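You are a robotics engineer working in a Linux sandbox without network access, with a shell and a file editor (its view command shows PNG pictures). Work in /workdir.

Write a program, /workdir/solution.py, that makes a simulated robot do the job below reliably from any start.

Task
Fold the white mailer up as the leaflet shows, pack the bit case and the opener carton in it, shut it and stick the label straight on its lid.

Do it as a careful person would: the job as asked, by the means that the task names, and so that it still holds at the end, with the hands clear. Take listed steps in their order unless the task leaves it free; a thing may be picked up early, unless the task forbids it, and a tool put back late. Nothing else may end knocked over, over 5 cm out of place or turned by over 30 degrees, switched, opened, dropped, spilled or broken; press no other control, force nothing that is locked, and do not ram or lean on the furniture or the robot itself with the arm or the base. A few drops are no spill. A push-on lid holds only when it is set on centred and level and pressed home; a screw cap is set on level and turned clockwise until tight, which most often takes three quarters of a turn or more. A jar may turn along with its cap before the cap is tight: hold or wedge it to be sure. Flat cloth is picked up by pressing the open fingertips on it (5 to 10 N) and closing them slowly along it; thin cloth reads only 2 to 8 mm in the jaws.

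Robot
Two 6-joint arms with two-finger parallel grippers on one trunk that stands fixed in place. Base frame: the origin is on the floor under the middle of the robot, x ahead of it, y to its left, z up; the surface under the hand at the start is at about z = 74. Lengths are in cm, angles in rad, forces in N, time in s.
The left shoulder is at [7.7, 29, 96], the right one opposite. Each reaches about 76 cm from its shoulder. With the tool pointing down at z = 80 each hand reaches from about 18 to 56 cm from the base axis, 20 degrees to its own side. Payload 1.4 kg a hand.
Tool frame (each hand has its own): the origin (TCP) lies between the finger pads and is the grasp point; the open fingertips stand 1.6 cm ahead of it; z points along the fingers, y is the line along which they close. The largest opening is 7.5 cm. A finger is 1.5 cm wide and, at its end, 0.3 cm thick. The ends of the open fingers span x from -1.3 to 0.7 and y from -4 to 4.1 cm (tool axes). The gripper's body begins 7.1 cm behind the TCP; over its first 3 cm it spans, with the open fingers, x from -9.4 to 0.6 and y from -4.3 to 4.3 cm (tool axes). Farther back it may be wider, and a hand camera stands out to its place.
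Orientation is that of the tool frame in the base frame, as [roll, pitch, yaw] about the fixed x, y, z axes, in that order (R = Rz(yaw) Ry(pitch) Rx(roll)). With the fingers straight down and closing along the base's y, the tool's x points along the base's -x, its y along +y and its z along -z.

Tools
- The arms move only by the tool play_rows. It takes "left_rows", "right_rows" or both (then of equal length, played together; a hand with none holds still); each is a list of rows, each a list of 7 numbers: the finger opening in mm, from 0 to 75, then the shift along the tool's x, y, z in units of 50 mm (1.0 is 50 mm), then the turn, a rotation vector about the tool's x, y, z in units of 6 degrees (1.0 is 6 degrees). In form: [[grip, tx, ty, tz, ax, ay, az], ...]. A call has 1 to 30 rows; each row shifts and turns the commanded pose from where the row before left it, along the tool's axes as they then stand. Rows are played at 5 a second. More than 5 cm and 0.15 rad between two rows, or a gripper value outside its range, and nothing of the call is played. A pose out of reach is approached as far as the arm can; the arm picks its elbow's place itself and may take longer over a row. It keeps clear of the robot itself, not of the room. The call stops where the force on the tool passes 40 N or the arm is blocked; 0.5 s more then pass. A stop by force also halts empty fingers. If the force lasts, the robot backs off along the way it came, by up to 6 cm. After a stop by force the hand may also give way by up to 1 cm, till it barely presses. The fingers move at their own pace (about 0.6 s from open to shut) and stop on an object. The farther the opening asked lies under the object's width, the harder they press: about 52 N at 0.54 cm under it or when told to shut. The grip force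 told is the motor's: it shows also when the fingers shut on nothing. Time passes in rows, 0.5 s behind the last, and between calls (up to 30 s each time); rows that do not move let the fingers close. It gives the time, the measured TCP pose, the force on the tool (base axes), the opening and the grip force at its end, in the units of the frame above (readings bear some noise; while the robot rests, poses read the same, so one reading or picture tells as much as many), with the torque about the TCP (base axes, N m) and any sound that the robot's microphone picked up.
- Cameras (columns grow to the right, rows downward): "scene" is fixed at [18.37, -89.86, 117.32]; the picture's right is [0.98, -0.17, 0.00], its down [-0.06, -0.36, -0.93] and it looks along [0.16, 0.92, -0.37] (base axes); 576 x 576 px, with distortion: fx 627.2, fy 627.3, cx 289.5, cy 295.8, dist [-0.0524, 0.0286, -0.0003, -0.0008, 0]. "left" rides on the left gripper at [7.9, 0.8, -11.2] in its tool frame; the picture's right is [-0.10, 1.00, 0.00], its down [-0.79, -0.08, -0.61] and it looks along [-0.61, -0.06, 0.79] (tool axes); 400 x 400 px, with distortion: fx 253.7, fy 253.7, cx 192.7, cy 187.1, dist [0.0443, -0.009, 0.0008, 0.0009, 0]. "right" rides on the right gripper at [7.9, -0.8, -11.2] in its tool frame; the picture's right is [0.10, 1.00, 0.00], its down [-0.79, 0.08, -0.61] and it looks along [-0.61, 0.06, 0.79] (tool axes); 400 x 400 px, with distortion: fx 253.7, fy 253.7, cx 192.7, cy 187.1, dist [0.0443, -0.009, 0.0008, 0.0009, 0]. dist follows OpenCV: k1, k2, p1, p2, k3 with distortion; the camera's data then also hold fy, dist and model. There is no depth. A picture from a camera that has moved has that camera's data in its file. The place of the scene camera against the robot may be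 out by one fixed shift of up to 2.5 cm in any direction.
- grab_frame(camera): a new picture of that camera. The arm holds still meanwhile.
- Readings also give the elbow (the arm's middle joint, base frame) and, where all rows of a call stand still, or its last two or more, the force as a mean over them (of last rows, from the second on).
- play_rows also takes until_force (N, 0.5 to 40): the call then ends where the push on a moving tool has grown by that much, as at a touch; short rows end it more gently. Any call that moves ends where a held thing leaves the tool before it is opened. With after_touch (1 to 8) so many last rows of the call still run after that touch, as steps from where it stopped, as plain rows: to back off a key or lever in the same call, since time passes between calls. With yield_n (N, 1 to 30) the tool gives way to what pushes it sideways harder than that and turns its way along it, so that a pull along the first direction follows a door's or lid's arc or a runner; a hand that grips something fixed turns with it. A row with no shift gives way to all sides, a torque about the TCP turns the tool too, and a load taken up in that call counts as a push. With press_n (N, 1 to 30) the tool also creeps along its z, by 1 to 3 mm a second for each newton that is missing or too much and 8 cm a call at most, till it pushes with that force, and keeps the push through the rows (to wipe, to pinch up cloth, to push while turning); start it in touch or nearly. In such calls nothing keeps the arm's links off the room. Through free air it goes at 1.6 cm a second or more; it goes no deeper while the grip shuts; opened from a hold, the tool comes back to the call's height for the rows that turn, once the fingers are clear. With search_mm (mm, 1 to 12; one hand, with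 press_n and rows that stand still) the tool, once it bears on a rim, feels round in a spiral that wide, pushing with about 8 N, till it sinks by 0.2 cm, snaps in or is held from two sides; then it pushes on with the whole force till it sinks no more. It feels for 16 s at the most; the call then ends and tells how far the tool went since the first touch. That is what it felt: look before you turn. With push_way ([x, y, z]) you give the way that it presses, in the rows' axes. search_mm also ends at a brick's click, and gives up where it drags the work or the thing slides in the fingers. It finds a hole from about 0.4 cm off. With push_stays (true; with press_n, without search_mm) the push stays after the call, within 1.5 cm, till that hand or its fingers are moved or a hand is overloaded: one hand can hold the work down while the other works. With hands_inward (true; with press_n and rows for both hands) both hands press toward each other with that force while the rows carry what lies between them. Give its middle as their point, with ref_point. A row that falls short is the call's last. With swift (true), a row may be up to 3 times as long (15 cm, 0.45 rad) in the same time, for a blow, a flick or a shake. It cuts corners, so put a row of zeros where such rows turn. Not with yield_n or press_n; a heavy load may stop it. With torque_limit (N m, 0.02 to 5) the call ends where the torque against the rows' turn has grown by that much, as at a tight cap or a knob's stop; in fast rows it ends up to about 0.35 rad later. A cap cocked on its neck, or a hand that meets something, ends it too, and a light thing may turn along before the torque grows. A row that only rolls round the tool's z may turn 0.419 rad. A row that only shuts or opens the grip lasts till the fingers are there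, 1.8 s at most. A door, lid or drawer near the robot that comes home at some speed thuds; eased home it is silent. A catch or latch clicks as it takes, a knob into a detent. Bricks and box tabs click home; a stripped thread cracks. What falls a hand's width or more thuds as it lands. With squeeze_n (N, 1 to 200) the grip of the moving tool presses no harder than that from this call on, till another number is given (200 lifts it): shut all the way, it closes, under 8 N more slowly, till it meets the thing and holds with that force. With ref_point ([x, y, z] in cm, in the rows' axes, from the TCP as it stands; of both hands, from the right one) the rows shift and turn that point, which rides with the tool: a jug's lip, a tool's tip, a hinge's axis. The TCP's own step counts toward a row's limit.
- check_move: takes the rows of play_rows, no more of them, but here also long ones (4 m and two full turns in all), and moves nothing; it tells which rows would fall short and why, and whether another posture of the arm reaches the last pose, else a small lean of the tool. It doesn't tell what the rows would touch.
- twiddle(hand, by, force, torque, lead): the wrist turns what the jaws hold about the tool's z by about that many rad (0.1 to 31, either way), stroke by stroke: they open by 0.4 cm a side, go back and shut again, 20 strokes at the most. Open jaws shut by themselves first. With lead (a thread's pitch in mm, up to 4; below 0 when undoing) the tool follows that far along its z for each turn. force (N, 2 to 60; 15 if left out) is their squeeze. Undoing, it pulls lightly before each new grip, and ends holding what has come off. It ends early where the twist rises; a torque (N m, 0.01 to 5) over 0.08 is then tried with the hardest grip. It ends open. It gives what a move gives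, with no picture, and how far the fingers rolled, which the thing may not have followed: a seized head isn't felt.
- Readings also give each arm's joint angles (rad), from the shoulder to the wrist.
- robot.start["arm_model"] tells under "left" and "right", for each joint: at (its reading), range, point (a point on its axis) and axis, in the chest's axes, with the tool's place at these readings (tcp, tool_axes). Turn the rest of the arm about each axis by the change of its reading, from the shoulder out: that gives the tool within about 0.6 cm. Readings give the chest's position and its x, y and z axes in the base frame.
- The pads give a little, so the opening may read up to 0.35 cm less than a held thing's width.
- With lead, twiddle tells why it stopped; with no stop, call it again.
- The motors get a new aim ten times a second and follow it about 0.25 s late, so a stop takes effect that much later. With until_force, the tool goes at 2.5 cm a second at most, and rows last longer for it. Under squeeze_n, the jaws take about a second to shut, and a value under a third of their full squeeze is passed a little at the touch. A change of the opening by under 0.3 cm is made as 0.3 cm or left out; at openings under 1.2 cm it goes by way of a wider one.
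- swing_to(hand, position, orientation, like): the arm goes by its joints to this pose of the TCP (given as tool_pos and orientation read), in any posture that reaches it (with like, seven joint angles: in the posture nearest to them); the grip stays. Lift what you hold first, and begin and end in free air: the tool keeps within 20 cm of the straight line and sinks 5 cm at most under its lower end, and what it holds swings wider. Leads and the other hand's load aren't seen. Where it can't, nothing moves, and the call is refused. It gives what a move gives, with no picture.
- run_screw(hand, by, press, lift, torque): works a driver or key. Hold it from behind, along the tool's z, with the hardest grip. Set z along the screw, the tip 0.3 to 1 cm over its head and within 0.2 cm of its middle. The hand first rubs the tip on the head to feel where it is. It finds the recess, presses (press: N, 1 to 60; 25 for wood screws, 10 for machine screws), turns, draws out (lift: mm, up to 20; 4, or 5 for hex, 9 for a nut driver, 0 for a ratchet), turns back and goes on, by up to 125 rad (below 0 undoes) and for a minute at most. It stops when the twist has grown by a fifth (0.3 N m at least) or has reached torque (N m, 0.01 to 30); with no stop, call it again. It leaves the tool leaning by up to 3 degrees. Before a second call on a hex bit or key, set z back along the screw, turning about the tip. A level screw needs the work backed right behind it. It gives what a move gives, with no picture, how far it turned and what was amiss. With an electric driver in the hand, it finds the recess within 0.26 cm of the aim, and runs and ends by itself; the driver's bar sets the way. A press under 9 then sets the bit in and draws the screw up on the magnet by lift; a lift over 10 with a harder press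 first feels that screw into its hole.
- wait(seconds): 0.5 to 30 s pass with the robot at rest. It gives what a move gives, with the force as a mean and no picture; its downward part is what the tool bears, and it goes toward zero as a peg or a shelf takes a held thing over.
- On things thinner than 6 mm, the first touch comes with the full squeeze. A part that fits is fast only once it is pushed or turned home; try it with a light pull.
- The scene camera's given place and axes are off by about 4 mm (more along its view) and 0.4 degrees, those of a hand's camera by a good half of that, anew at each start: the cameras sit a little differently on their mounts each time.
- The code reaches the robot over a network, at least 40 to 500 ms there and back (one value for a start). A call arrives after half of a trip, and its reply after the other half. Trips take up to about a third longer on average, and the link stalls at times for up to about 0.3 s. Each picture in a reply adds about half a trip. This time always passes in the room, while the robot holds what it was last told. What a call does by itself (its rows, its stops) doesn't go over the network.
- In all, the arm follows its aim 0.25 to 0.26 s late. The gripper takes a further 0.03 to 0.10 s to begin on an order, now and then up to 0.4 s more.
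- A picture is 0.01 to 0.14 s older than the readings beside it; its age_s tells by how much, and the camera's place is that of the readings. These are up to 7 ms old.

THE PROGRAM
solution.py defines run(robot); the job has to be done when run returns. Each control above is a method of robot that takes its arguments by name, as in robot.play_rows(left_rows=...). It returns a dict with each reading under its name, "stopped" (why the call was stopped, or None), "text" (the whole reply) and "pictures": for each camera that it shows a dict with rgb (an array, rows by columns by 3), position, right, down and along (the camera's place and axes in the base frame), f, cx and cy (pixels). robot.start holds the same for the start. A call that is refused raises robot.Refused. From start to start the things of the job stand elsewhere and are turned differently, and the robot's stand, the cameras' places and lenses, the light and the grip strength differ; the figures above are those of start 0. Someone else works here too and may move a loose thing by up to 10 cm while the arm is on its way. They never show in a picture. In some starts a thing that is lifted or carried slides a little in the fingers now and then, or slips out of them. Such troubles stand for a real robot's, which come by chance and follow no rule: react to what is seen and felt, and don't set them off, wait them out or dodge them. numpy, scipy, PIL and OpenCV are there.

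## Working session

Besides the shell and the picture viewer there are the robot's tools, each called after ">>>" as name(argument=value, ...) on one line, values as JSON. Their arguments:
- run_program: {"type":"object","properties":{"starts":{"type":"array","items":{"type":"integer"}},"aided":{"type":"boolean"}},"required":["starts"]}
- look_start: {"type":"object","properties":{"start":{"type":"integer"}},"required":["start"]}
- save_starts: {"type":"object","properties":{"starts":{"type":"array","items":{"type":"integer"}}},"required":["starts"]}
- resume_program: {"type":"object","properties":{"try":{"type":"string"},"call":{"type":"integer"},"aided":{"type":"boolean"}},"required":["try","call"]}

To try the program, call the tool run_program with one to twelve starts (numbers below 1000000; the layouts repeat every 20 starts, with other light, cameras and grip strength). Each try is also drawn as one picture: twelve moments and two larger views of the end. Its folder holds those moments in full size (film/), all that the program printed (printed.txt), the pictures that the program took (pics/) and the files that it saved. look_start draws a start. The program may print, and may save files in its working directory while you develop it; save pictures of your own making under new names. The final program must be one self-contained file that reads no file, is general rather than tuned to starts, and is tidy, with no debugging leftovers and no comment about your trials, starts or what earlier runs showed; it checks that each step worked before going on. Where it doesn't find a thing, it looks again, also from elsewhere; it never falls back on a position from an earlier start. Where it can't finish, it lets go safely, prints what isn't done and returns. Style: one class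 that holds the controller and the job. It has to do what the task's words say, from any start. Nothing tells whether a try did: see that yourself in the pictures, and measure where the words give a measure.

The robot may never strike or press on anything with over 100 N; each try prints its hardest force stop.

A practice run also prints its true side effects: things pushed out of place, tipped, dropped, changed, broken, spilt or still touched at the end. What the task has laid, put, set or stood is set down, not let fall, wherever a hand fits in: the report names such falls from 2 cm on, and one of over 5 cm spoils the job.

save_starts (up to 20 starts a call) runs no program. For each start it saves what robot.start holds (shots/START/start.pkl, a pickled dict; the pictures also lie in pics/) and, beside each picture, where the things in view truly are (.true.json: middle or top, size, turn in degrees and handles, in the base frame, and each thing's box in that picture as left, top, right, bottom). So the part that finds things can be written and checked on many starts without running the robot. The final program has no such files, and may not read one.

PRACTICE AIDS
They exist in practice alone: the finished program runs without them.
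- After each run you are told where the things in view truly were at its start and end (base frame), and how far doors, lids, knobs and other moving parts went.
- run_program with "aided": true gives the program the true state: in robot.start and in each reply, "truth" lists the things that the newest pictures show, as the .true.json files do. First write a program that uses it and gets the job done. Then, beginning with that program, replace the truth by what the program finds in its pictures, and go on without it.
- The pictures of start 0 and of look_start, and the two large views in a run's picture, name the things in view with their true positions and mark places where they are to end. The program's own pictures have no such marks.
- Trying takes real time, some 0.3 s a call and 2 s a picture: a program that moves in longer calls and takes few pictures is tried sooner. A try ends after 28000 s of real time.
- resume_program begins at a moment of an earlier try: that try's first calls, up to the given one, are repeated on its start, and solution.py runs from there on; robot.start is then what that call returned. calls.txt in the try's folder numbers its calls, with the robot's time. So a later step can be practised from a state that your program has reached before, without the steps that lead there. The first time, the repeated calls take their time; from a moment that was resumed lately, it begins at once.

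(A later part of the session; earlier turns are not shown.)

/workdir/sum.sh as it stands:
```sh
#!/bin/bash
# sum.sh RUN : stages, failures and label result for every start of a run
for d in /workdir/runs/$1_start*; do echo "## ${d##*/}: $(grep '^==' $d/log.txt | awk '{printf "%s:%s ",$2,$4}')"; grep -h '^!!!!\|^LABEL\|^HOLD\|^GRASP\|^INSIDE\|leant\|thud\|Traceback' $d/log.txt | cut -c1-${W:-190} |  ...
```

>>> run_program(starts=[224,232,226,213,214,228,230,231], aided=true)

```text
start 224: the program ran to its end; ended at 1117 s after 562 calls; force stops 0; side effects: none; picture: runs/148_start224/film.png
truly, at the start (base frame, cm): white mailer middle [34.7, 0.9, 74.1], turned -105.0 degrees; bit case middle [33.6, 46.7, 74.9], turned 90.0 degrees; white mailer inside top [35.1, 0.8, 74.3], turned -105.0 degrees; opener carton middle [45.9, 47.5, 74.9], turned 102.0 degrees; label middle [46.3, -30.7, 81.5], turned -61.0 degrees; white mailer left front ear middle [29.5, 14.1, 74.1], turned to -0.0 degrees (shut 90.0, open 0.0); label feeder middle [50.0, -28.6, 77.7], turned -61.0 degrees; white mailer left wall top middle [38.9, 16.4, 74.1], turned to 0.0 degrees (shut 90.0, open 0.0); white mailer left outer wall middle [38.0, 13.0, 74.1], turned to -0.0 degrees (shut 90.0, open 0.0); white mailer left inner wall middle [39.8, 19.7, 74.1], turned to 0.0 degrees (shut 90.0, open 0.0); white mailer right inner wall middle [29.7, -17.8, 74.1], turned to 0.0 degrees (shut 90.0, open 0.0); white mailer front wall middle [26.5, 3.1, 74.1], turned to 0.0 degrees (shut 90.0, open 0.0); white mailer right wall top middle [30.6, -14.5, 74.1], turned to 0.0 degrees (shut 90.0, open 0.0); white mailer left back ear middle [45.8, 9.7, 74.1], turned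 to 0.0 degrees (shut 90.0, open 0.0); white mailer right outer wall middle [31.5, -11.1, 74.1], turned to -0.0 degrees (shut 90.0, open 0.0); white mailer right back ear middle [39.9, -12.2, 74.1], turned to 0.0 degrees (shut 90.0, open 0.0)
truly, at the end (base frame, cm): white mailer middle [38.9, 9.3, 74.1], turned -80.0 degrees; label middle [39.1, 7.4, 80.4], turned -81.0 degrees; white mailer right wall top middle [40.5, 0.4, 80.5], turned to 79.8 degrees (shut 90.0, open 0.0); white mailer left wall top middle [37.3, 18.1, 80.5], turned to 78.8 degrees (shut 90.0, open 0.0); white mailer right outer wall middle [40.5, 0.1, 77.3], turned to 89.6 degrees (shut 90.0, open 0.0); white mailer right inner wall middle [40.4, 0.8, 77.5], turned to 99.4 degrees (shut 90.0, open 0.0); white mailer right lid wing middle [40.4, 1.4, 77.9], turned to 95.6 degrees (shut 90.0, open 0.0); white mailer left outer wall middle [37.2, 18.4, 77.3], turned to 89.7 degrees (shut 90.0, open 0.0); white mailer left inner wall middle [37.3, 17.8, 77.5], turned to 100.4 degrees (shut 90.0, open 0.0); white mailer left lid wing middle [37.6, 17.0, 77.9], turned to 98.3 degrees (shut 90.0, open 0.0); label feeder middle [50.0, -28.6, 77.7], turned -61.0 degrees; white mailer lid middle [38.9, 9.3, 80.2], turned to 91.3 degrees (shut 90.0, open 0.0); white mailer tuck flap middle [33.8, 8.3, 77.2], turned to 88.3 degrees (shut 90.0, open 0.0); white mailer front wall middle [33.5, 8.3, 77.3], turned to 89.1 degrees (shut 90.0, open 0.0); white mailer back wall middle [44.1, 10.2, 77.3], turned to 91.2 degrees (shut 90.0, open 0.0); white mailer leaflet middle [74.2, 19.3, 87.3], turned -86.0 degrees
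truly, parts that move: white mailer left front ear turns from 90 (shut) to 0 (open) degrees: -0 at the start, -68.7 to 142.7 on the way, 89.5 at the end; white mailer left wall top turns from 90 (shut) to 0 (open) degrees: 0 at the start, 0 to 81.7 on the way, 78.8 at the end; white mailer left outer wall turns from 90 (shut) to 0 (open) degrees: -0 at the start, -0 to 90.4 on the way, 89.7 at the end; white mailer left inner wall turns from 90 (shut) to 0 (open) degrees: 0 at the start, 0 to 120 on the way, 100.4 at the end; white mailer right inner wall turns from 90 (shut) to 0 (open) degrees: 0 at the start, 0 to 117.5 on the way, 99.4 at the end; white mailer front wall turns from 90 (shut) to 0 (open) degrees: 0 at the start, 0 to 158.2 on the way, 89.1 at the end; white mailer right wall top turns from 90 (shut) to 0 (open) degrees: 0 at the start, 0 to 89.5 on the way, 79.8 at the end; white mailer left back ear turns from 90 (shut) to 0 (open) degrees: 0 at the start, -62.7 to 146.6 on the way, 89.5 at the end
shove 2.8
Trying to pack the bit case: the bit case is not seen where it was.
Trying to pack the opener carton: the opener carton is not seen where it was.
Trying to pack the opener carton: the opener carton slipped from the fingers.

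start 232: the program ran to its end; ended at 763 s after 479 calls; force stops 0; side effects: none; picture: runs/148_start232/film.png
truly, at the start (base frame, cm): white mailer middle [38.8, 7.4, 74.1], turned -66.0 degrees; bit case middle [44.0, 38.1, 74.9], turned -105.0 degrees; white mailer inside top [39.2, 7.6, 74.3], turned -66.0 degrees; opener carton middle [55.4, 41.9, 74.9], turned 43.0 degrees; label middle [48.9, -24.9, 81.5], turned -109.0 degrees; white mailer front wall middle [31.1, 3.9, 74.1], turned to 0.0 degrees (shut 90.0, open 0.0); white mailer right front ear middle [35.9, -6.4, 74.1], turned to -0.0 degrees (shut 90.0, open 0.0); white mailer right outer wall middle [44.0, -4.0, 74.1], turned to -0.0 degrees (shut 90.0, open 0.0); white mailer left wall top middle [32.3, 22.0, 74.1], turned to 0.0 degrees (shut 90.0, open 0.0); white mailer left inner wall middle [30.9, 25.1, 74.1], turned to 0.0 degrees (shut 90.0, open 0.0); white mailer left outer wall middle [33.7, 18.8, 74.1], turned to -0.0 degrees (shut 90.0, open 0.0); white mailer left front ear middle [26.5, 14.3, 74.1], turned to -0.0 degrees (shut 90.0, open 0.0); white mailer right wall top middle [45.4, -7.2, 74.1], turned to 0.0 degrees (shut 90.0, open 0.0); white mailer left back ear middle [41.8, 21.2, 74.1], turned to 0.0 degrees (shut 90.0, open 0.0); white mailer right inner wall middle [46.8, -10.3, 74.1], turned to 0.0 degrees (shut 90.0, open 0.0); white mailer left lid wing middle [50.0, 24.0, 74.1], turned to 0.0 degrees (shut 90.0, open 0.0)
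truly, at the end (base frame, cm): white mailer middle [38.4, 10.2, 74.1], turned -79.0 degrees; label middle [38.4, 8.3, 80.4], turned -80.0 degrees; white mailer right wall top middle [40.1, 1.4, 80.5], turned to 79.6 degrees (shut 90.0, open 0.0); white mailer left wall top middle [36.6, 19.1, 80.5], turned to 78.8 degrees (shut 90.0, open 0.0); white mailer right outer wall middle [40.2, 1.0, 77.3], turned to 89.6 degrees (shut 90.0, open 0.0); white mailer right inner wall middle [40.1, 1.7, 77.5], turned to 99.7 degrees (shut 90.0, open 0.0); white mailer right lid wing middle [40.2, 2.4, 77.9], turned to 93.5 degrees (shut 90.0, open 0.0); white mailer left outer wall middle [36.5, 19.4, 77.3], turned to 89.7 degrees (shut 90.0, open 0.0); white mailer left inner wall middle [36.7, 18.7, 77.5], turned to 100.4 degrees (shut 90.0, open 0.0); label feeder middle [53.0, -26.3, 77.7], turned -109.0 degrees; white mailer lid middle [38.5, 10.2, 80.2], turned to 92.7 degrees (shut 90.0, open 0.0); white mailer front wall middle [33.1, 9.2, 77.3], turned to 90.4 degrees (shut 90.0, open 0.0); white mailer tuck flap middle [33.4, 9.2, 77.2], turned to 86.8 degrees (shut 90.0, open 0.0); white mailer back wall middle [43.7, 11.3, 77.3], turned to 89.9 degrees (shut 90.0, open 0.0)
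truly, parts that move: white mailer front wall turns from 90 (shut) to 0 (open) degrees: 0 at the start, -0.1 to 159.1 on the way, 90.4 at the end; white mailer right front ear turns from 90 (shut) to 0 (open) degrees: -0 at the start, -71.7 to 146.9 on the way, 89.5 at the end; white mailer right outer wall turns from 90 (shut) to 0 (open) degrees: -0 at the start, -0 to 90.4 on the way, 89.6 at the end; white mailer left wall top turns from 90 (shut) to 0 (open) degrees: 0 at the start, 0 to 80.5 on the way, 78.8 at the end; white mailer left inner wall turns from 90 (shut) to 0 (open) degrees: 0 at the start, 0 to 119.8 on the way, 100.4 at the end; white mailer left outer wall turns from 90 (shut) to 0 (open) degrees: -0 at the start, -0 to 90.4 on the way, 89.7 at the end; white mailer left front ear turns from 90 (shut) to 0 (open) degrees: -0 at the start, -71.7 to 149.6 on the way, 89.5 at the end; white mailer right wall top turns from 90 (shut) to 0 (open) degrees: 0 at the start, 0 to 89.1 on the way, 79.6 at the end
shove 0
Trying to pack the bit case: the bit case slipped from the fingers.

start 226: the program ran to its end; ended at 828 s after 513 calls; force stops 0; side effects: none; picture: runs/148_start226/film.png
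truly, at the start (base frame, cm): white mailer middle [41.3, 2.1, 74.1], turned -99.0 degrees; bit case middle [46.5, 39.4, 74.9], turned 10.0 degrees; white mailer inside top [41.7, 2.0, 74.3], turned -99.0 degrees; opener carton middle [61.0, 43.5, 74.9], turned -23.0 degrees; label middle [52.9, -28.0, 81.5], turned -86.0 degrees; white mailer right inner wall middle [38.4, -17.1, 74.1], turned to 0.0 degrees (shut 90.0, open 0.0); white mailer right wall top middle [38.9, -13.7, 74.1], turned to 0.0 degrees (shut 90.0, open 0.0); label feeder middle [57.2, -27.7, 77.7], turned -86.0 degrees; white mailer right outer wall middle [39.4, -10.3, 74.1], turned to -0.0 degrees (shut 90.0, open 0.0); white mailer right front ear middle [31.3, -7.9, 74.1], turned to -0.0 degrees (shut 90.0, open 0.0); white mailer right back ear middle [47.9, -10.4, 74.1], turned to 0.0 degrees (shut 90.0, open 0.0); white mailer left inner wall middle [44.2, 21.3, 74.1], turned to 0.0 degrees (shut 90.0, open 0.0); white mailer left front ear middle [34.7, 14.6, 74.1], turned to -0.0 degrees (shut 90.0, open 0.0); white mailer left wall top middle [43.7, 17.9, 74.1], turned to 0.0 degrees (shut 90.0, open 0.0)
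truly, at the end (base frame, cm): white mailer middle [39.3, 10.5, 74.1], turned -79.0 degrees; label middle [39.6, 8.8, 80.4], turned -80.0 degrees; white mailer right wall top middle [40.9, 1.6, 80.5], turned to 80.3 degrees (shut 90.0, open 0.0); white mailer left wall top middle [37.6, 19.3, 80.5], turned to 78.9 degrees (shut 90.0, open 0.0); white mailer right outer wall middle [41.0, 1.3, 77.3], turned to 89.6 degrees (shut 90.0, open 0.0); white mailer right inner wall middle [40.8, 2.0, 77.5], turned to 98.9 degrees (shut 90.0, open 0.0); white mailer right lid wing middle [40.8, 2.5, 77.9], turned to 91.8 degrees (shut 90.0, open 0.0); white mailer left outer wall middle [37.6, 19.7, 77.3], turned to 89.7 degrees (shut 90.0, open 0.0); white mailer left inner wall middle [37.7, 19.0, 77.5], turned to 100.3 degrees (shut 90.0, open 0.0); white mailer lid middle [39.3, 10.5, 80.2], turned to 91.3 degrees (shut 90.0, open 0.0); white mailer tuck flap middle [34.2, 9.5, 77.2], turned to 88.3 degrees (shut 90.0, open 0.0); white mailer front wall middle [33.9, 9.5, 77.3], turned to 89.1 degrees (shut 90.0, open 0.0); white mailer back wall middle [44.5, 11.4, 77.3], turned to 91.2 degrees (shut 90.0, open 0.0); label feeder middle [57.2, -27.7, 77.7], turned -86.0 degrees
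truly, parts that move: white mailer right inner wall turns from 90 (shut) to 0 (open) degrees: 0 at the start, 0 to 116.8 on the way, 98.9 at the end; white mailer right wall top turns from 90 (shut) to 0 (open) degrees: 0 at the start, 0 to 89.7 on the way, 80.3 at the end; white mailer right outer wall turns from 90 (shut) to 0 (open) degrees: -0 at the start, -0.2 to 90.4 on the way, 89.6 at the end; white mailer right front ear turns from 90 (shut) to 0 (open) degrees: -0 at the start, -68.1 to 146.4 on the way, 89.5 at the end; white mailer right back ear turns from 90 (shut) to 0 (open) degrees: 0 at the start, -76.1 to 148.6 on the way, 89.5 at the end; white mailer left inner wall turns from 90 (shut) to 0 (open) degrees: 0 at the start, 0 to 119.7 on the way, 100.3 at the end; white mailer left front ear turns from 90 (shut) to 0 (open) degrees: -0 at the start, -68.1 to 144.3 on the way, 89.5 at the end; white mailer left wall top turns from 90 (shut) to 0 (open) degrees: 0 at the start, 0 to 81.1 on the way, 78.9 at the end
shove 3

start 213: the program ran to its end; ended at 770 s after 485 calls; force stops 0; side effects: none; picture: runs/148_start213/film.png
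truly, at the start (base frame, cm): white mailer middle [29.1, -16.5, 74.1], turned -91.0 degrees; bit case middle [28.8, 18.5, 74.9], turned -10.0 degrees; white mailer inside top [29.5, -16.5, 74.3], turned -91.0 degrees; opener carton middle [45.7, 14.4, 74.9], turned 13.0 degrees; label middle [41.2, -51.6, 81.5], turned -70.0 degrees; white mailer left inner wall middle [29.3, 2.9, 74.1], turned to 0.0 degrees (shut 90.0, open 0.0); white mailer left wall top middle [29.3, -0.5, 74.1], turned to 0.0 degrees (shut 90.0, open 0.0); white mailer right inner wall middle [28.8, -35.9, 74.1], turned to 0.0 degrees (shut 90.0, open 0.0); white mailer right wall top middle [28.9, -32.5, 74.1], turned to 0.0 degrees (shut 90.0, open 0.0); white mailer right back ear middle [37.3, -28.0, 74.1], turned to 0.0 degrees (shut 90.0, open 0.0); white mailer left outer wall middle [29.2, -4.0, 74.1], turned to -0.0 degrees (shut 90.0, open 0.0); white mailer right outer wall middle [28.9, -29.0, 74.1], turned to -0.0 degrees (shut 90.0, open 0.0); white mailer left front ear middle [20.8, -5.0, 74.1], turned to -0.0 degrees (shut 90.0, open 0.0); white mailer left back ear middle [37.6, -5.2, 74.1], turned to 0.0 degrees (shut 90.0, open 0.0); white mailer right lid wing middle [45.9, -27.3, 74.1], turned to 0.0 degrees (shut 90.0, open 0.0); label feeder middle [45.2, -50.1, 77.7], turned -70.0 degrees
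truly, at the end (base frame, cm): white mailer middle [38.6, 10.9, 74.1], turned -80.0 degrees; label middle [39.4, 9.6, 80.5], turned -81.0 degrees; white mailer left wall top middle [37.0, 19.8, 80.5], turned to 78.7 degrees (shut 90.0, open 0.0); white mailer right wall top middle [40.2, 2.1, 80.5], turned to 79.8 degrees (shut 90.0, open 0.0); white mailer left outer wall middle [37.0, 20.1, 77.3], turned to 89.7 degrees (shut 90.0, open 0.0); white mailer right outer wall middle [40.2, 1.7, 77.3], turned to 89.6 degrees (shut 90.0, open 0.0); white mailer left inner wall middle [37.1, 19.4, 77.5], turned to 100.5 degrees (shut 90.0, open 0.0); white mailer right inner wall middle [40.1, 2.4, 77.5], turned to 99.5 degrees (shut 90.0, open 0.0); white mailer right lid wing middle [40.1, 3.0, 77.9], turned to 92.1 degrees (shut 90.0, open 0.0); white mailer lid middle [38.6, 10.9, 80.2], turned to 91.3 degrees (shut 90.0, open 0.0); white mailer tuck flap middle [33.5, 10.0, 77.2], turned to 88.3 degrees (shut 90.0, open 0.0); white mailer front wall middle [33.2, 10.0, 77.3], turned to 89.1 degrees (shut 90.0, open 0.0); white mailer back wall middle [43.8, 11.9, 77.3], turned to 91.2 degrees (shut 90.0, open 0.0); white mailer leaflet middle [70.8, -7.2, 87.3], turned -85.0 degrees; label feeder middle [45.2, -50.1, 77.7], turned -70.0 degrees
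truly, parts that move: white mailer left inner wall turns from 90 (shut) to 0 (open) degrees: 0 at the start, 0 to 119.5 on the way, 100.5 at the end; white mailer left wall top turns from 90 (shut) to 0 (open) degrees: 0 at the start, 0 to 80.6 on the way, 78.7 at the end; white mailer right inner wall turns from 90 (shut) to 0 (open) degrees: 0 at the start, 0 to 109.6 on the way, 99.5 at the end; white mailer right wall top turns from 90 (shut) to 0 (open) degrees: 0 at the start, 0 to 89.2 on the way, 79.8 at the end; white mailer right back ear turns from 90 (shut) to 0 (open) degrees: 0 at the start, -75.8 to 146.6 on the way, 89.5 at the end; white mailer left outer wall turns from 90 (shut) to 0 (open) degrees: -0 at the start, -0 to 90.4 on the way, 89.7 at the end; white mailer right outer wall turns from 90 (shut) to 0 (open) degrees: -0 at the start, -0 to 90.4 on the way, 89.6 at the end; white mailer left front ear turns from 90 (shut) to 0 (open) degrees: -0 at the start, -70.3 to 147.8 on the way, 89.5 at the end
shove -1.2

start 214: the program ran to its end; ended at 330 s after 212 calls; force stops 0; side effects: none; picture: runs/148_start214/film.png
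truly, at the start (base frame, cm): white mailer middle [27.5, -1.0, 74.1], turned -116.0 degrees; bit case middle [28.3, 39.4, 74.9], turned 137.0 degrees; white mailer inside top [27.8, -1.2, 74.3], turned -116.0 degrees; opener carton middle [44.1, 27.5, 74.9], turned 78.0 degrees; label middle [41.5, -29.1, 81.5], turned -100.0 degrees; white mailer left inner wall middle [36.0, 16.5, 74.1], turned to 0.0 degrees (shut 90.0, open 0.0); white mailer back wall middle [35.2, -4.7, 74.1], turned to -0.0 degrees (shut 90.0, open 0.0); white mailer left wall top middle [34.5, 13.4, 74.1], turned to 0.0 degrees (shut 90.0, open 0.0); white mailer right back ear middle [30.0, -14.9, 74.1], turned to 0.0 degrees (shut 90.0, open 0.0); white mailer left outer wall middle [33.0, 10.2, 74.1], turned to -0.0 degrees (shut 90.0, open 0.0); white mailer right outer wall middle [22.0, -12.2, 74.1], turned to -0.0 degrees (shut 90.0, open 0.0); white mailer lid middle [42.7, -8.4, 74.1], turned to -0.0 degrees (shut 90.0, open 0.0); white mailer right lid wing middle [38.1, -17.9, 74.1], turned to 0.0 degrees (shut 90.0, open 0.0); white mailer left front ear middle [24.9, 12.9, 74.1], turned to -0.0 degrees (shut 90.0, open 0.0); white mailer right wall top middle [20.5, -15.4, 74.1], turned to 0.0 degrees (shut 90.0, open 0.0); white mailer left back ear middle [40.0, 5.5, 74.1], turned to 0.0 degrees (shut 90.0, open 0.0)
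truly, at the end (base frame, cm): white mailer middle [27.7, 0.4, 74.1], turned -93.0 degrees; bit case middle [28.3, 39.4, 74.9], turned 137.0 degrees; white mailer inside top [28.1, 0.3, 74.3], turned -93.0 degrees; opener carton middle [48.5, 35.2, 74.9], turned 1.0 degrees; label middle [41.5, -29.1, 81.5], turned -100.0 degrees; white mailer right inner wall middle [26.6, -19.0, 74.3], turned to -0.0 degrees (shut 90.0, open 0.0); white mailer left lid wing middle [41.7, 10.0, 82.4], turned to 15.0 degrees (shut 90.0, open 0.0); white mailer right wall top middle [26.8, -15.6, 74.2], turned to 0.1 degrees (shut 90.0, open 0.0); white mailer right outer wall middle [27.0, -12.1, 74.2], turned to 0.6 degrees (shut 90.0, open 0.0); white mailer right back ear middle [34.6, -11.4, 76.2], turned to 0.0 degrees (shut 90.0, open 0.0); white mailer right lid wing middle [41.0, -10.9, 82.0], turned to 0.0 degrees (shut 90.0, open 0.0); white mailer right front ear middle [18.6, -10.5, 74.2], turned to 0.6 degrees (shut 90.0, open 0.0); white mailer left back ear middle [35.9, 11.3, 76.2], turned to 0.1 degrees (shut 90.0, open 0.0); white mailer left inner wall middle [28.8, 19.7, 74.2], turned to -0.0 degrees (shut 90.0, open 0.0); white mailer left wall top middle [28.6, 16.3, 74.2], turned to 0.2 degrees (shut 90.0, open 0.0); white mailer left outer wall middle [28.4, 12.8, 74.2], turned to 0.0 degrees (shut 90.0, open 0.0)
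truly, parts that move: white mailer left inner wall turns from 90 (shut) to 0 (open) degrees: 0 at the start, 0 to 0 on the way, -0 at the end; white mailer back wall turns from 90 (shut) to 0 (open) degrees: -0 at the start, -0 to 90.7 on the way, 42.6 at the end; white mailer left wall top turns from 90 (shut) to 0 (open) degrees: 0 at the start, 0 to 0.2 on the way, 0.2 at the end; white mailer right back ear turns from 90 (shut) to 0 (open) degrees: 0 at the start, 0 to 0 on the way, 0 at the end; white mailer left outer wall turns from 90 (shut) to 0 (open) degrees: -0 at the start, -0 to -0 on the way, 0 at the end; white mailer right outer wall turns from 90 (shut) to 0 (open) degrees: -0 at the start, -0 to 0.6 on the way, 0.6 at the end; white mailer lid turns from 90 (shut) to 0 (open) degrees: -0 at the start, -0 to 7.5 on the way, 0.3 at the end; white mailer right lid wing turns from 90 (shut) to 0 (open) degrees: 0 at the start, 0 to 0 on the way, 0 at the end
shove -2.2
Trying to make room: the opener carton slipped from the fingers.
Trying to fold the back wall: the left hand missed the lid.
Trying to fold the back wall: a move was stopped (out of reach).
Trying to fold the back wall: a move was stopped (out of reach).
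Trying to fold the back wall: a move was stopped (out of reach).
Trying to fold the back wall: a move was stopped (out of reach).
Trying to fold the back wall: a move was stopped (out of reach).
Not done: fold the back wall, fold the front wall, fold the left side, fold the right side, crease the tuck flap, pack the bit case, pack the opener carton, fold the wings, shut the lid, peel the label, lay the label on the lid, rub the label down.

start 228: the program ran to its end; ended at 1012 s after 633 calls; force stops 0; side effects: none; picture: runs/148_start228/film.png
truly, at the start (base frame, cm): white mailer middle [32.5, -19.2, 74.1], turned -97.0 degrees; bit case middle [27.9, 25.7, 74.9], turned 101.0 degrees; white mailer inside top [32.9, -19.3, 74.3], turned -97.0 degrees; opener carton middle [44.0, 16.5, 74.9], turned -174.0 degrees; label middle [36.6, -44.3, 81.5], turned -97.0 degrees; white mailer left inner wall middle [34.8, 0.0, 74.1], turned to 0.0 degrees (shut 90.0, open 0.0); white mailer left wall top middle [34.4, -3.4, 74.1], turned to 0.0 degrees (shut 90.0, open 0.0); white mailer left front ear middle [25.5, -6.9, 74.1], turned to -0.0 degrees (shut 90.0, open 0.0); white mailer right outer wall middle [31.0, -31.6, 74.1], turned to -0.0 degrees (shut 90.0, open 0.0); white mailer left outer wall middle [34.0, -6.8, 74.1], turned to -0.0 degrees (shut 90.0, open 0.0); white mailer front wall middle [24.1, -18.2, 74.1], turned to 0.0 degrees (shut 90.0, open 0.0); white mailer right front ear middle [22.8, -29.5, 74.1], turned to -0.0 degrees (shut 90.0, open 0.0); white mailer right wall top middle [30.6, -35.1, 74.1], turned to 0.0 degrees (shut 90.0, open 0.0); white mailer back wall middle [41.0, -20.2, 74.1], turned to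 -0.0 degrees (shut 90.0, open 0.0); white mailer right back ear middle [39.5, -31.5, 74.1], turned to 0.0 degrees (shut 90.0, open 0.0); white mailer right inner wall middle [30.2, -38.5, 74.1], turned to 0.0 degrees (shut 90.0, open 0.0)
truly, at the end (base frame, cm): label middle [40.1, 10.1, 80.4], turned -80.0 degrees; white mailer left wall top middle [37.6, 20.7, 80.5], turned to 79.1 degrees (shut 90.0, open 0.0); white mailer right wall top middle [41.3, 3.0, 80.5], turned to 79.8 degrees (shut 90.0, open 0.0); white mailer left outer wall middle [37.5, 21.0, 77.3], turned to 89.7 degrees (shut 90.0, open 0.0); white mailer left inner wall middle [37.7, 20.3, 77.5], turned to 100.2 degrees (shut 90.0, open 0.0); white mailer left front ear middle [34.6, 20.0, 77.2], turned to 89.5 degrees (shut 90.0, open 0.0); white mailer right outer wall middle [41.4, 2.7, 77.3], turned to 89.6 degrees (shut 90.0, open 0.0); white mailer left lid wing middle [37.9, 19.5, 77.9], turned to 98.8 degrees (shut 90.0, open 0.0); white mailer right front ear middle [38.3, 2.4, 77.2], turned to 89.5 degrees (shut 90.0, open 0.0); white mailer right lid wing middle [41.3, 3.8, 77.9], turned to 89.1 degrees (shut 90.0, open 0.0); white mailer right inner wall middle [41.2, 3.4, 77.5], turned to 99.5 degrees (shut 90.0, open 0.0); white mailer lid middle [39.5, 11.8, 80.2], turned to 91.3 degrees (shut 90.0, open 0.0); white mailer tuck flap middle [34.4, 10.8, 77.2], turned to 88.3 degrees (shut 90.0, open 0.0); white mailer front wall middle [34.1, 10.7, 77.3], turned to 89.1 degrees (shut 90.0, open 0.0); white mailer back wall middle [44.7, 12.9, 77.3], turned to 91.2 degrees (shut 90.0, open 0.0); white mailer leaflet middle [71.3, -17.9, 87.3], turned -82.0 degrees
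truly, parts that move: white mailer left inner wall turns from 90 (shut) to 0 (open) degrees: 0 at the start, 0 to 111.2 on the way, 100.2 at the end; white mailer left wall top turns from 90 (shut) to 0 (open) degrees: 0 at the start, -0.1 to 80.8 on the way, 79.1 at the end; white mailer left front ear turns from 90 (shut) to 0 (open) degrees: -0 at the start, -71.7 to 140.7 on the way, 89.5 at the end; white mailer right outer wall turns from 90 (shut) to 0 (open) degrees: -0 at the start, -0 to 90.4 on the way, 89.6 at the end; white mailer left outer wall turns from 90 (shut) to 0 (open) degrees: -0 at the start, -0 to 90.4 on the way, 89.7 at the end; white mailer front wall turns from 90 (shut) to 0 (open) degrees: 0 at the start, 0 to 159.1 on the way, 89.1 at the end; white mailer right front ear turns from 90 (shut) to 0 (open) degrees: -0 at the start, -71.7 to 148.5 on the way, 89.5 at the end; white mailer right wall top turns from 90 (shut) to 0 (open) degrees: 0 at the start, 0 to 89.5 on the way, 79.8 at the end
shove 2.2
Trying to fold the wings: the bit case has slid under a wing.
Trying to shut the lid: the lid does not shut.
Trying to shut the lid: the lid does not shut.
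Trying to shut the lid: the lid does not shut.
Trying to shut the lid: the lid does not shut.
Trying to shut the lid: the lid does not shut.

start 230: the program ran to its end; ended at 958 s after 515 calls; force stops 0; side effects: none; picture: runs/148_start230/film.png
truly, at the start (base frame, cm): white mailer middle [27.8, -0.1, 74.1], turned -93.0 degrees; bit case middle [35.4, 36.3, 74.9], turned 27.0 degrees; white mailer inside top [28.2, -0.1, 74.3], turned -93.0 degrees; opener carton middle [41.3, 25.1, 74.9], turned -177.0 degrees; label middle [36.3, -41.9, 81.5], turned -75.0 degrees; white mailer right back ear middle [35.7, -11.9, 74.1], turned to 0.0 degrees (shut 90.0, open 0.0); white mailer right outer wall middle [27.2, -12.6, 74.1], turned to -0.0 degrees (shut 90.0, open 0.0); white mailer right wall top middle [27.1, -16.1, 74.1], turned to 0.0 degrees (shut 90.0, open 0.0); white mailer right inner wall middle [26.9, -19.5, 74.1], turned to 0.0 degrees (shut 90.0, open 0.0); white mailer back wall middle [36.4, -0.5, 74.1], turned to -0.0 degrees (shut 90.0, open 0.0); white mailer left wall top middle [28.6, 15.9, 74.1], turned to 0.0 degrees (shut 90.0, open 0.0); white mailer right lid wing middle [44.3, -11.4, 74.1], turned to 0.0 degrees (shut 90.0, open 0.0); white mailer left outer wall middle [28.4, 12.4, 74.1], turned to -0.0 degrees (shut 90.0, open 0.0); white mailer left inner wall middle [28.8, 19.3, 74.1], turned to 0.0 degrees (shut 90.0, open 0.0); white mailer right front ear middle [18.9, -11.1, 74.1], turned to -0.0 degrees (shut 90.0, open 0.0); white mailer left back ear middle [36.8, 10.8, 74.1], turned to 0.0 degrees (shut 90.0, open 0.0)
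truly, at the end (base frame, cm): white mailer middle [39.8, 9.6, 74.1], turned -75.0 degrees; label middle [40.3, 7.9, 80.4], turned -76.0 degrees; white mailer right wall top middle [42.1, 0.9, 80.5], turned to 80.1 degrees (shut 90.0, open 0.0); white mailer left wall top middle [37.5, 18.3, 80.5], turned to 77.0 degrees (shut 90.0, open 0.0); white mailer right outer wall middle [42.1, 0.6, 77.3], turned to 89.6 degrees (shut 90.0, open 0.0); white mailer left outer wall middle [37.4, 18.7, 77.3], turned to 89.7 degrees (shut 90.0, open 0.0); white mailer right inner wall middle [42.0, 1.3, 77.5], turned to 99.2 degrees (shut 90.0, open 0.0); white mailer left inner wall middle [37.6, 18.0, 77.5], turned to 102.2 degrees (shut 90.0, open 0.0); white mailer right lid wing middle [41.9, 1.8, 77.9], turned to 92.1 degrees (shut 90.0, open 0.0); white mailer lid middle [39.8, 9.6, 80.2], turned to 91.3 degrees (shut 90.0, open 0.0); white mailer tuck flap middle [34.8, 8.3, 77.2], turned to 88.3 degrees (shut 90.0, open 0.0); white mailer front wall middle [34.5, 8.2, 77.3], turned to 89.1 degrees (shut 90.0, open 0.0); white mailer back wall middle [44.9, 11.0, 77.3], turned to 91.2 degrees (shut 90.0, open 0.0); white mailer leaflet middle [72.1, -2.8, 87.3], turned -97.0 degrees; label feeder middle [40.5, -40.8, 77.7], turned -75.0 degrees
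truly, parts that move: white mailer right back ear turns from 90 (shut) to 0 (open) degrees: 0 at the start, -76.6 to 151.1 on the way, 89.5 at the end; white mailer right outer wall turns from 90 (shut) to 0 (open) degrees: -0 at the start, -0 to 90.4 on the way, 89.6 at the end; white mailer right wall top turns from 90 (shut) to 0 (open) degrees: 0 at the start, 0 to 90.1 on the way, 80.1 at the end; white mailer right inner wall turns from 90 (shut) to 0 (open) degrees: 0 at the start, 0 to 117.5 on the way, 99.2 at the end; white mailer back wall turns from 90 (shut) to 0 (open) degrees: -0 at the start, -0 to 162.3 on the way, 91.2 at the end; white mailer left wall top turns from 90 (shut) to 0 (open) degrees: 0 at the start, 0 to 80.2 on the way, 77 at the end; white mailer right lid wing turns from 90 (shut) to 0 (open) degrees: 0 at the start, 0 to 161 on the way, 92.1 at the end; white mailer left outer wall turns from 90 (shut) to 0 (open) degrees: -0 at the start, -0 to 90.4 on the way, 89.7 at the end
shove 2.8

start 231: the program ran to its end; ended at 761 s after 456 calls; force stops 0; side effects: none; picture: runs/148_start231/film.png
truly, at the start (base frame, cm): white mailer middle [37.8, 2.7, 74.1], turned -87.0 degrees; bit case middle [37.4, 34.9, 74.9], turned -164.0 degrees; white mailer inside top [38.2, 2.7, 74.3], turned -87.0 degrees; opener carton middle [54.1, 35.6, 74.9], turned -175.0 degrees; label middle [50.2, -30.5, 81.5], turned -74.0 degrees; white mailer right front ear middle [29.9, -9.1, 74.1], turned to -0.0 degrees (shut 90.0, open 0.0); white mailer front wall middle [29.3, 2.3, 74.1], turned to 0.0 degrees (shut 90.0, open 0.0); white mailer right outer wall middle [38.4, -9.8, 74.1], turned to -0.0 degrees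 (shut 90.0, open 0.0); white mailer right wall top middle [38.5, -13.3, 74.1], turned to 0.0 degrees (shut 90.0, open 0.0); white mailer right inner wall middle [38.7, -16.7, 74.1], turned to 0.0 degrees (shut 90.0, open 0.0); white mailer left front ear middle [28.8, 13.6, 74.1], turned to -0.0 degrees (shut 90.0, open 0.0); white mailer right back ear middle [46.7, -8.3, 74.1], turned to 0.0 degrees (shut 90.0, open 0.0); white mailer back wall middle [46.3, 3.1, 74.1], turned to -0.0 degrees (shut 90.0, open 0.0); white mailer left outer wall middle [37.2, 15.1, 74.1], turned to -0.0 degrees (shut 90.0, open 0.0); white mailer left wall top middle [37.0, 18.6, 74.1], turned to 0.0 degrees (shut 90.0, open 0.0); white mailer left back ear middle [45.6, 14.4, 74.1], turned to 0.0 degrees (shut 90.0, open 0.0)
truly, at the end (base frame, cm): label middle [38.8, 7.6, 80.4], turned -82.0 degrees; white mailer right wall top middle [40.0, 0.4, 80.5], turned to 79.8 degrees (shut 90.0, open 0.0); white mailer left wall top middle [37.5, 18.3, 80.5], turned to 78.8 degrees (shut 90.0, open 0.0); white mailer right outer wall middle [40.0, 0.1, 77.3], turned to 89.6 degrees (shut 90.0, open 0.0); white mailer right inner wall middle [39.9, 0.8, 77.5], turned to 99.5 degrees (shut 90.0, open 0.0); white mailer right lid wing middle [40.0, 1.5, 77.9], turned to 96.2 degrees (shut 90.0, open 0.0); white mailer left outer wall middle [37.5, 18.6, 77.3], turned to 89.7 degrees (shut 90.0, open 0.0); white mailer left front ear middle [34.5, 17.9, 77.2], turned to 89.5 degrees (shut 90.0, open 0.0); white mailer left inner wall middle [37.6, 17.9, 77.5], turned to 100.4 degrees (shut 90.0, open 0.0); white mailer left lid wing middle [37.8, 17.3, 77.9], turned to 95.4 degrees (shut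 90.0, open 0.0); white mailer lid middle [38.8, 9.4, 80.2], turned to 91.6 degrees (shut 90.0, open 0.0); white mailer tuck flap middle [33.7, 8.6, 77.2], turned to 88.0 degrees (shut 90.0, open 0.0); white mailer front wall middle [33.4, 8.6, 77.3], turned to 89.1 degrees (shut 90.0, open 0.0); label feeder middle [54.3, -29.3, 77.7], turned -74.0 degrees; white mailer back wall middle [44.0, 10.1, 77.3], turned to 91.0 degrees (shut 90.0, open 0.0); white mailer leaflet middle [81.3, 0.9, 87.3], turned -96.0 degrees
truly, parts that move: white mailer right front ear turns from 90 (shut) to 0 (open) degrees: -0 at the start, -71.1 to 143.9 on the way, 89.5 at the end; white mailer front wall turns from 90 (shut) to 0 (open) degrees: 0 at the start, 0 to 158.9 on the way, 89.1 at the end; white mailer right outer wall turns from 90 (shut) to 0 (open) degrees: -0 at the start, -0 to 90.4 on the way, 89.6 at the end; white mailer right wall top turns from 90 (shut) to 0 (open) degrees: 0 at the start, 0 to 89.4 on the way, 79.8 at the end; white mailer right inner wall turns from 90 (shut) to 0 (open) degrees: 0 at the start, 0 to 110.6 on the way, 99.5 at the end; white mailer left front ear turns from 90 (shut) to 0 (open) degrees: -0 at the start, -71.1 to 141.9 on the way, 89.5 at the end; white mailer right back ear turns from 90 (shut) to 0 (open) degrees: 0 at the start, -76.6 to 153.1 on the way, 89.5 at the end; white mailer back wall turns from 90 (shut) to 0 (open) degrees: -0 at the start, -0 to 162.5 on the way, 91 at the end
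shove -2.2
```

```bash
cd /workdir && cp dev/final_140.py solution.py && R=$(ls runs | sed 's/_.*//' | sort -n | tail -1) && echo $R && N=16 ./sum.sh $R | grep -v '^HOLD\|^GRASP' | sed 's/array//g' | cut -c1-200
```

```text
148
## 148_start213: prepare:0 clear:19 square:57 back:102 front:155 left:190 right:252 tuck:313 case:333 carton:360 wings:381 shut:420 peel:438 label:447 rub:465 end:485 
INSIDE 402 {'b': 0.0, 'o': -0.3} true {'b': ([-0.4, -1.1, -2.3]), 'o': ([-0. ,  0. , -2.3])}
INSIDE 420 {'b': 0.0, 'o': -0.3} true {'b': ([-0.3, -1.2, -2.8]), 'o': ([ 0. , -0.1, -1.8])}
LABEL [ 0.6 -1.4  6.5] -0.9 3
LABEL [ 0.6 -1.4  6.5] -0.9 3
## 148_start214: prepare:0 clear:19 square:48 back:115 end:212 
!!!! FAIL make room the opener carton slipped from the fingers ['clear_table:1295']
!!!! FAIL fold the back wall the left hand missed the lid ['fold_back_wall:1405', 'raise_lid:1366']
!!!! FAIL fold the back wall a move was stopped (out of reach) ['fold_back_wall:1408', 'take_lid:1378']
!!!! FAIL fold the back wall a move was stopped (out of reach) ['fold_back_wall:1408', 'take_lid:1378']
!!!! FAIL fold the back wall a move was stopped (out of reach) ['fold_back_wall:1408', 'take_lid:1378']
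!!!! FAIL fold the back wall a move was stopped (out of reach) ['fold_back_wall:1408', 'take_lid:1378']
!!!! FAIL fold the back wall a move was stopped (out of reach) ['fold_back_wall:1408', 'take_lid:1378']
## 148_start224: prepare:0 clear:19 square:27 back:72 front:135 left:170 right:235 tuck:297 case:317 carton:364 wings:428 shut:497 peel:515 label:524 rub:542 end:562 
!!!! FAIL pack the bit case the bit case is not seen where it was ['pack:1697', 'pick:1247', 'watch:1240']
!!!! FAIL pack the opener carton the opener carton is not seen where it was ['pack:1697', 'pick:1247', 'watch:1240']
!!!! FAIL pack the opener carton the opener carton slipped from the fingers ['pack:1699']
INSIDE 449 {'b': 2.85, 'o': -0.95} true {'b': ([ 0.1,  3.2, -0.7]), 'o': ([-0.3, -0.6,  1.3])}
INSIDE 464 {'b': 1.65, 'o': -2.0} true {'b': ([-0.1,  1.8, -1. ]), 'o': ([-0.3, -1.8, -0. ])}
INSIDE 479 {'b': 0.0, 'o': -0.15} true {'b': ([ 0. ,  1.8, -1. ]), 'o': ([ 0.2,  0.3, -1. ])}
INSIDE 497 {'b': 0.0, 'o': -0.0} true {'b': ([-0.1,  1.8, -1.7]), 'o': ([ 0.2,  0.4, -0.7])}
LABEL [-0.1 -1.9  6.4] -1.3 3
LABEL [-0.1 -1.9  6.4] -1.3 3
## 148_start226: prepare:0 clear:19 square:27 back:80 front:142 left:177 right:240 tuck:311 case:331 carton:358 wings:379 shut:448 peel:466 label:475 rub:493 end:513 
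INSIDE 400 {'b': 2.85, 'o': -0.15} true {'b': ([0.1, 3.1, 0.1]), 'o': ([-0.1,  0.2,  1.1])}
INSIDE 415 {'b': 0.65, 'o': -2.05} true {'b': ([-0.1,  1. , -0.7]), 'o': ([-0.3, -1.8,  0.3])}
INSIDE 430 {'b': 0.0, 'o': -0.2} true {'b': ([-0.1,  1. , -0.7]), 'o': ([-0.2,  0.2,  0.3])}
INSIDE 448 {'b': 0.0, 'o': -0.05} true {'b': ([-0.3,  1. , -0.1]), 'o': ([-0.3,  0.2,  0.9])}
LABEL [-0.  -1.7  6.4] -0.5 3
LABEL [-0.  -1.7  6.4] -0.5 3
## 148_start228: prepare:0 clear:19 square:57 back:102 front:160 left:195 right:278 tuck:338 case:358 carton:385 wings:406 shut:488 peel:586 label:595 rub:613 end:633 
INSIDE 427 {'b': 0.0, 'o': 0.1} true {'b': ([-0.3,  2.6, -0.6]), 'o': ([-0.2,  0.2, -0.6])}
INSIDE 445 {'b': 2.05, 'o': -0.1} true {'b': ([-0.7,  2.4,  2.7]), 'o': ([-0.4,  0.1,  1.7])}
!!!! FAIL fold the wings the bit case has slid under a wing ['fold_wings:1805']
INSIDE 470 {'b': 0.0, 'o': -0.1} true {'b': ([-0.9,  2.4,  4. ]), 'o': ([-0.6,  0.1,  3. ])}
INSIDE 488 {'b': 0.0, 'o': -0.1} true {'b': ([-1.2,  2.4,  3.9]), 'o': ([-0.9,  0.2,  2.9])}
!!!! FAIL shut the lid the lid does not shut ['shut:1843']
!!!! FAIL shut the lid the lid does not shut ['shut:1843']
!!!! FAIL shut the lid the lid does not shut ['shut:1843']
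!!!! FAIL shut the lid the lid does not shut ['shut:1843']
!!!! FAIL shut the lid the lid does not shut ['shut:1843']
LABEL [ 0.2 -1.8  6.4] -2.1 3
LABEL [ 0.2 -1.8  6.4] -2.1 3
## 148_start230: prepare:0 clear:19 square:41 back:70 front:128 left:163 right:226 tuck:313 case:333 carton:360 wings:381 shut:450 peel:468 label:477 rub:495 end:515 
INSIDE 402 {'b': 3.05, 'o': -0.2} true {'b': ([0.4, 3.2, 2.1]), 'o': ([0.4, 0. , 0.1])}
INSIDE 417 {'b': 1.15, 'o': -1.9} true {'b': ([0.1, 1.2, 1.7]), 'o': ([ 0. , -1.8, -0.3])}
INSIDE 432 {'b': 0.0, 'o': -0.05} true {'b': ([0.1, 1.2, 1.4]), 'o': ([ 0.1,  0.1, -0.6])}
INSIDE 450 {'b': 0.0, 'o': 0.1} true {'b': ([-0.3,  1.4,  2.7]), 'o': ([-0.3,  0.3,  0.7])}
LABEL [ 0.1 -1.8  6.4] -0.6 3
LABEL [ 0.1 -1.8  6.4] -0.6 3
## 148_start231: prepare:0 clear:19 square:27 back:64 front:126 left:161 right:224 tuck:284 case:304 carton:331 wings:352 shut:391 peel:409 label:418 rub:436 end:456 
INSIDE 373 {'b': 0.0, 'o': -0.15} true {'b': ([-0.3, -1.6, -1.1]), 'o': ([-0.2,  0.1, -1.1])}
INSIDE 391 {'b': 0.0, 'o': -0.35} true {'b': ([-0.5, -1.5, -1.3]), 'o': ([-0.4,  0.1, -1.3])}
LABEL [-0.1 -1.8  6.4] -0.0 3
LABEL [-0.2 -1.8  6.4] -0.0 3
## 148_start232: prepare:0 clear:19 square:27 back:72 front:124 left:159 right:222 tuck:283 case:303 carton:353 wings:375 shut:414 peel:432 label:441 rub:459 end:479 
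!!!! FAIL pack the bit case the bit case slipped from the fingers ['pack:1697', 'pick:1250']
INSIDE 396 {'b': 0.0, 'o': -0.0} true {'b': ([-0.5,  0.6, -0.1]), 'o': ([-0.3,  0.2, -1.1])}
INSIDE 414 {'b': 0.0, 'o': -0.15} true {'b': ([-0.5,  0.6, -0.3]), 'o': ([-0.3,  0.2, -1.3])}
LABEL [-0.4 -1.9  6.4] -1.4 3
LABEL [-0.4 -1.9  6.4] -1.4 3
```

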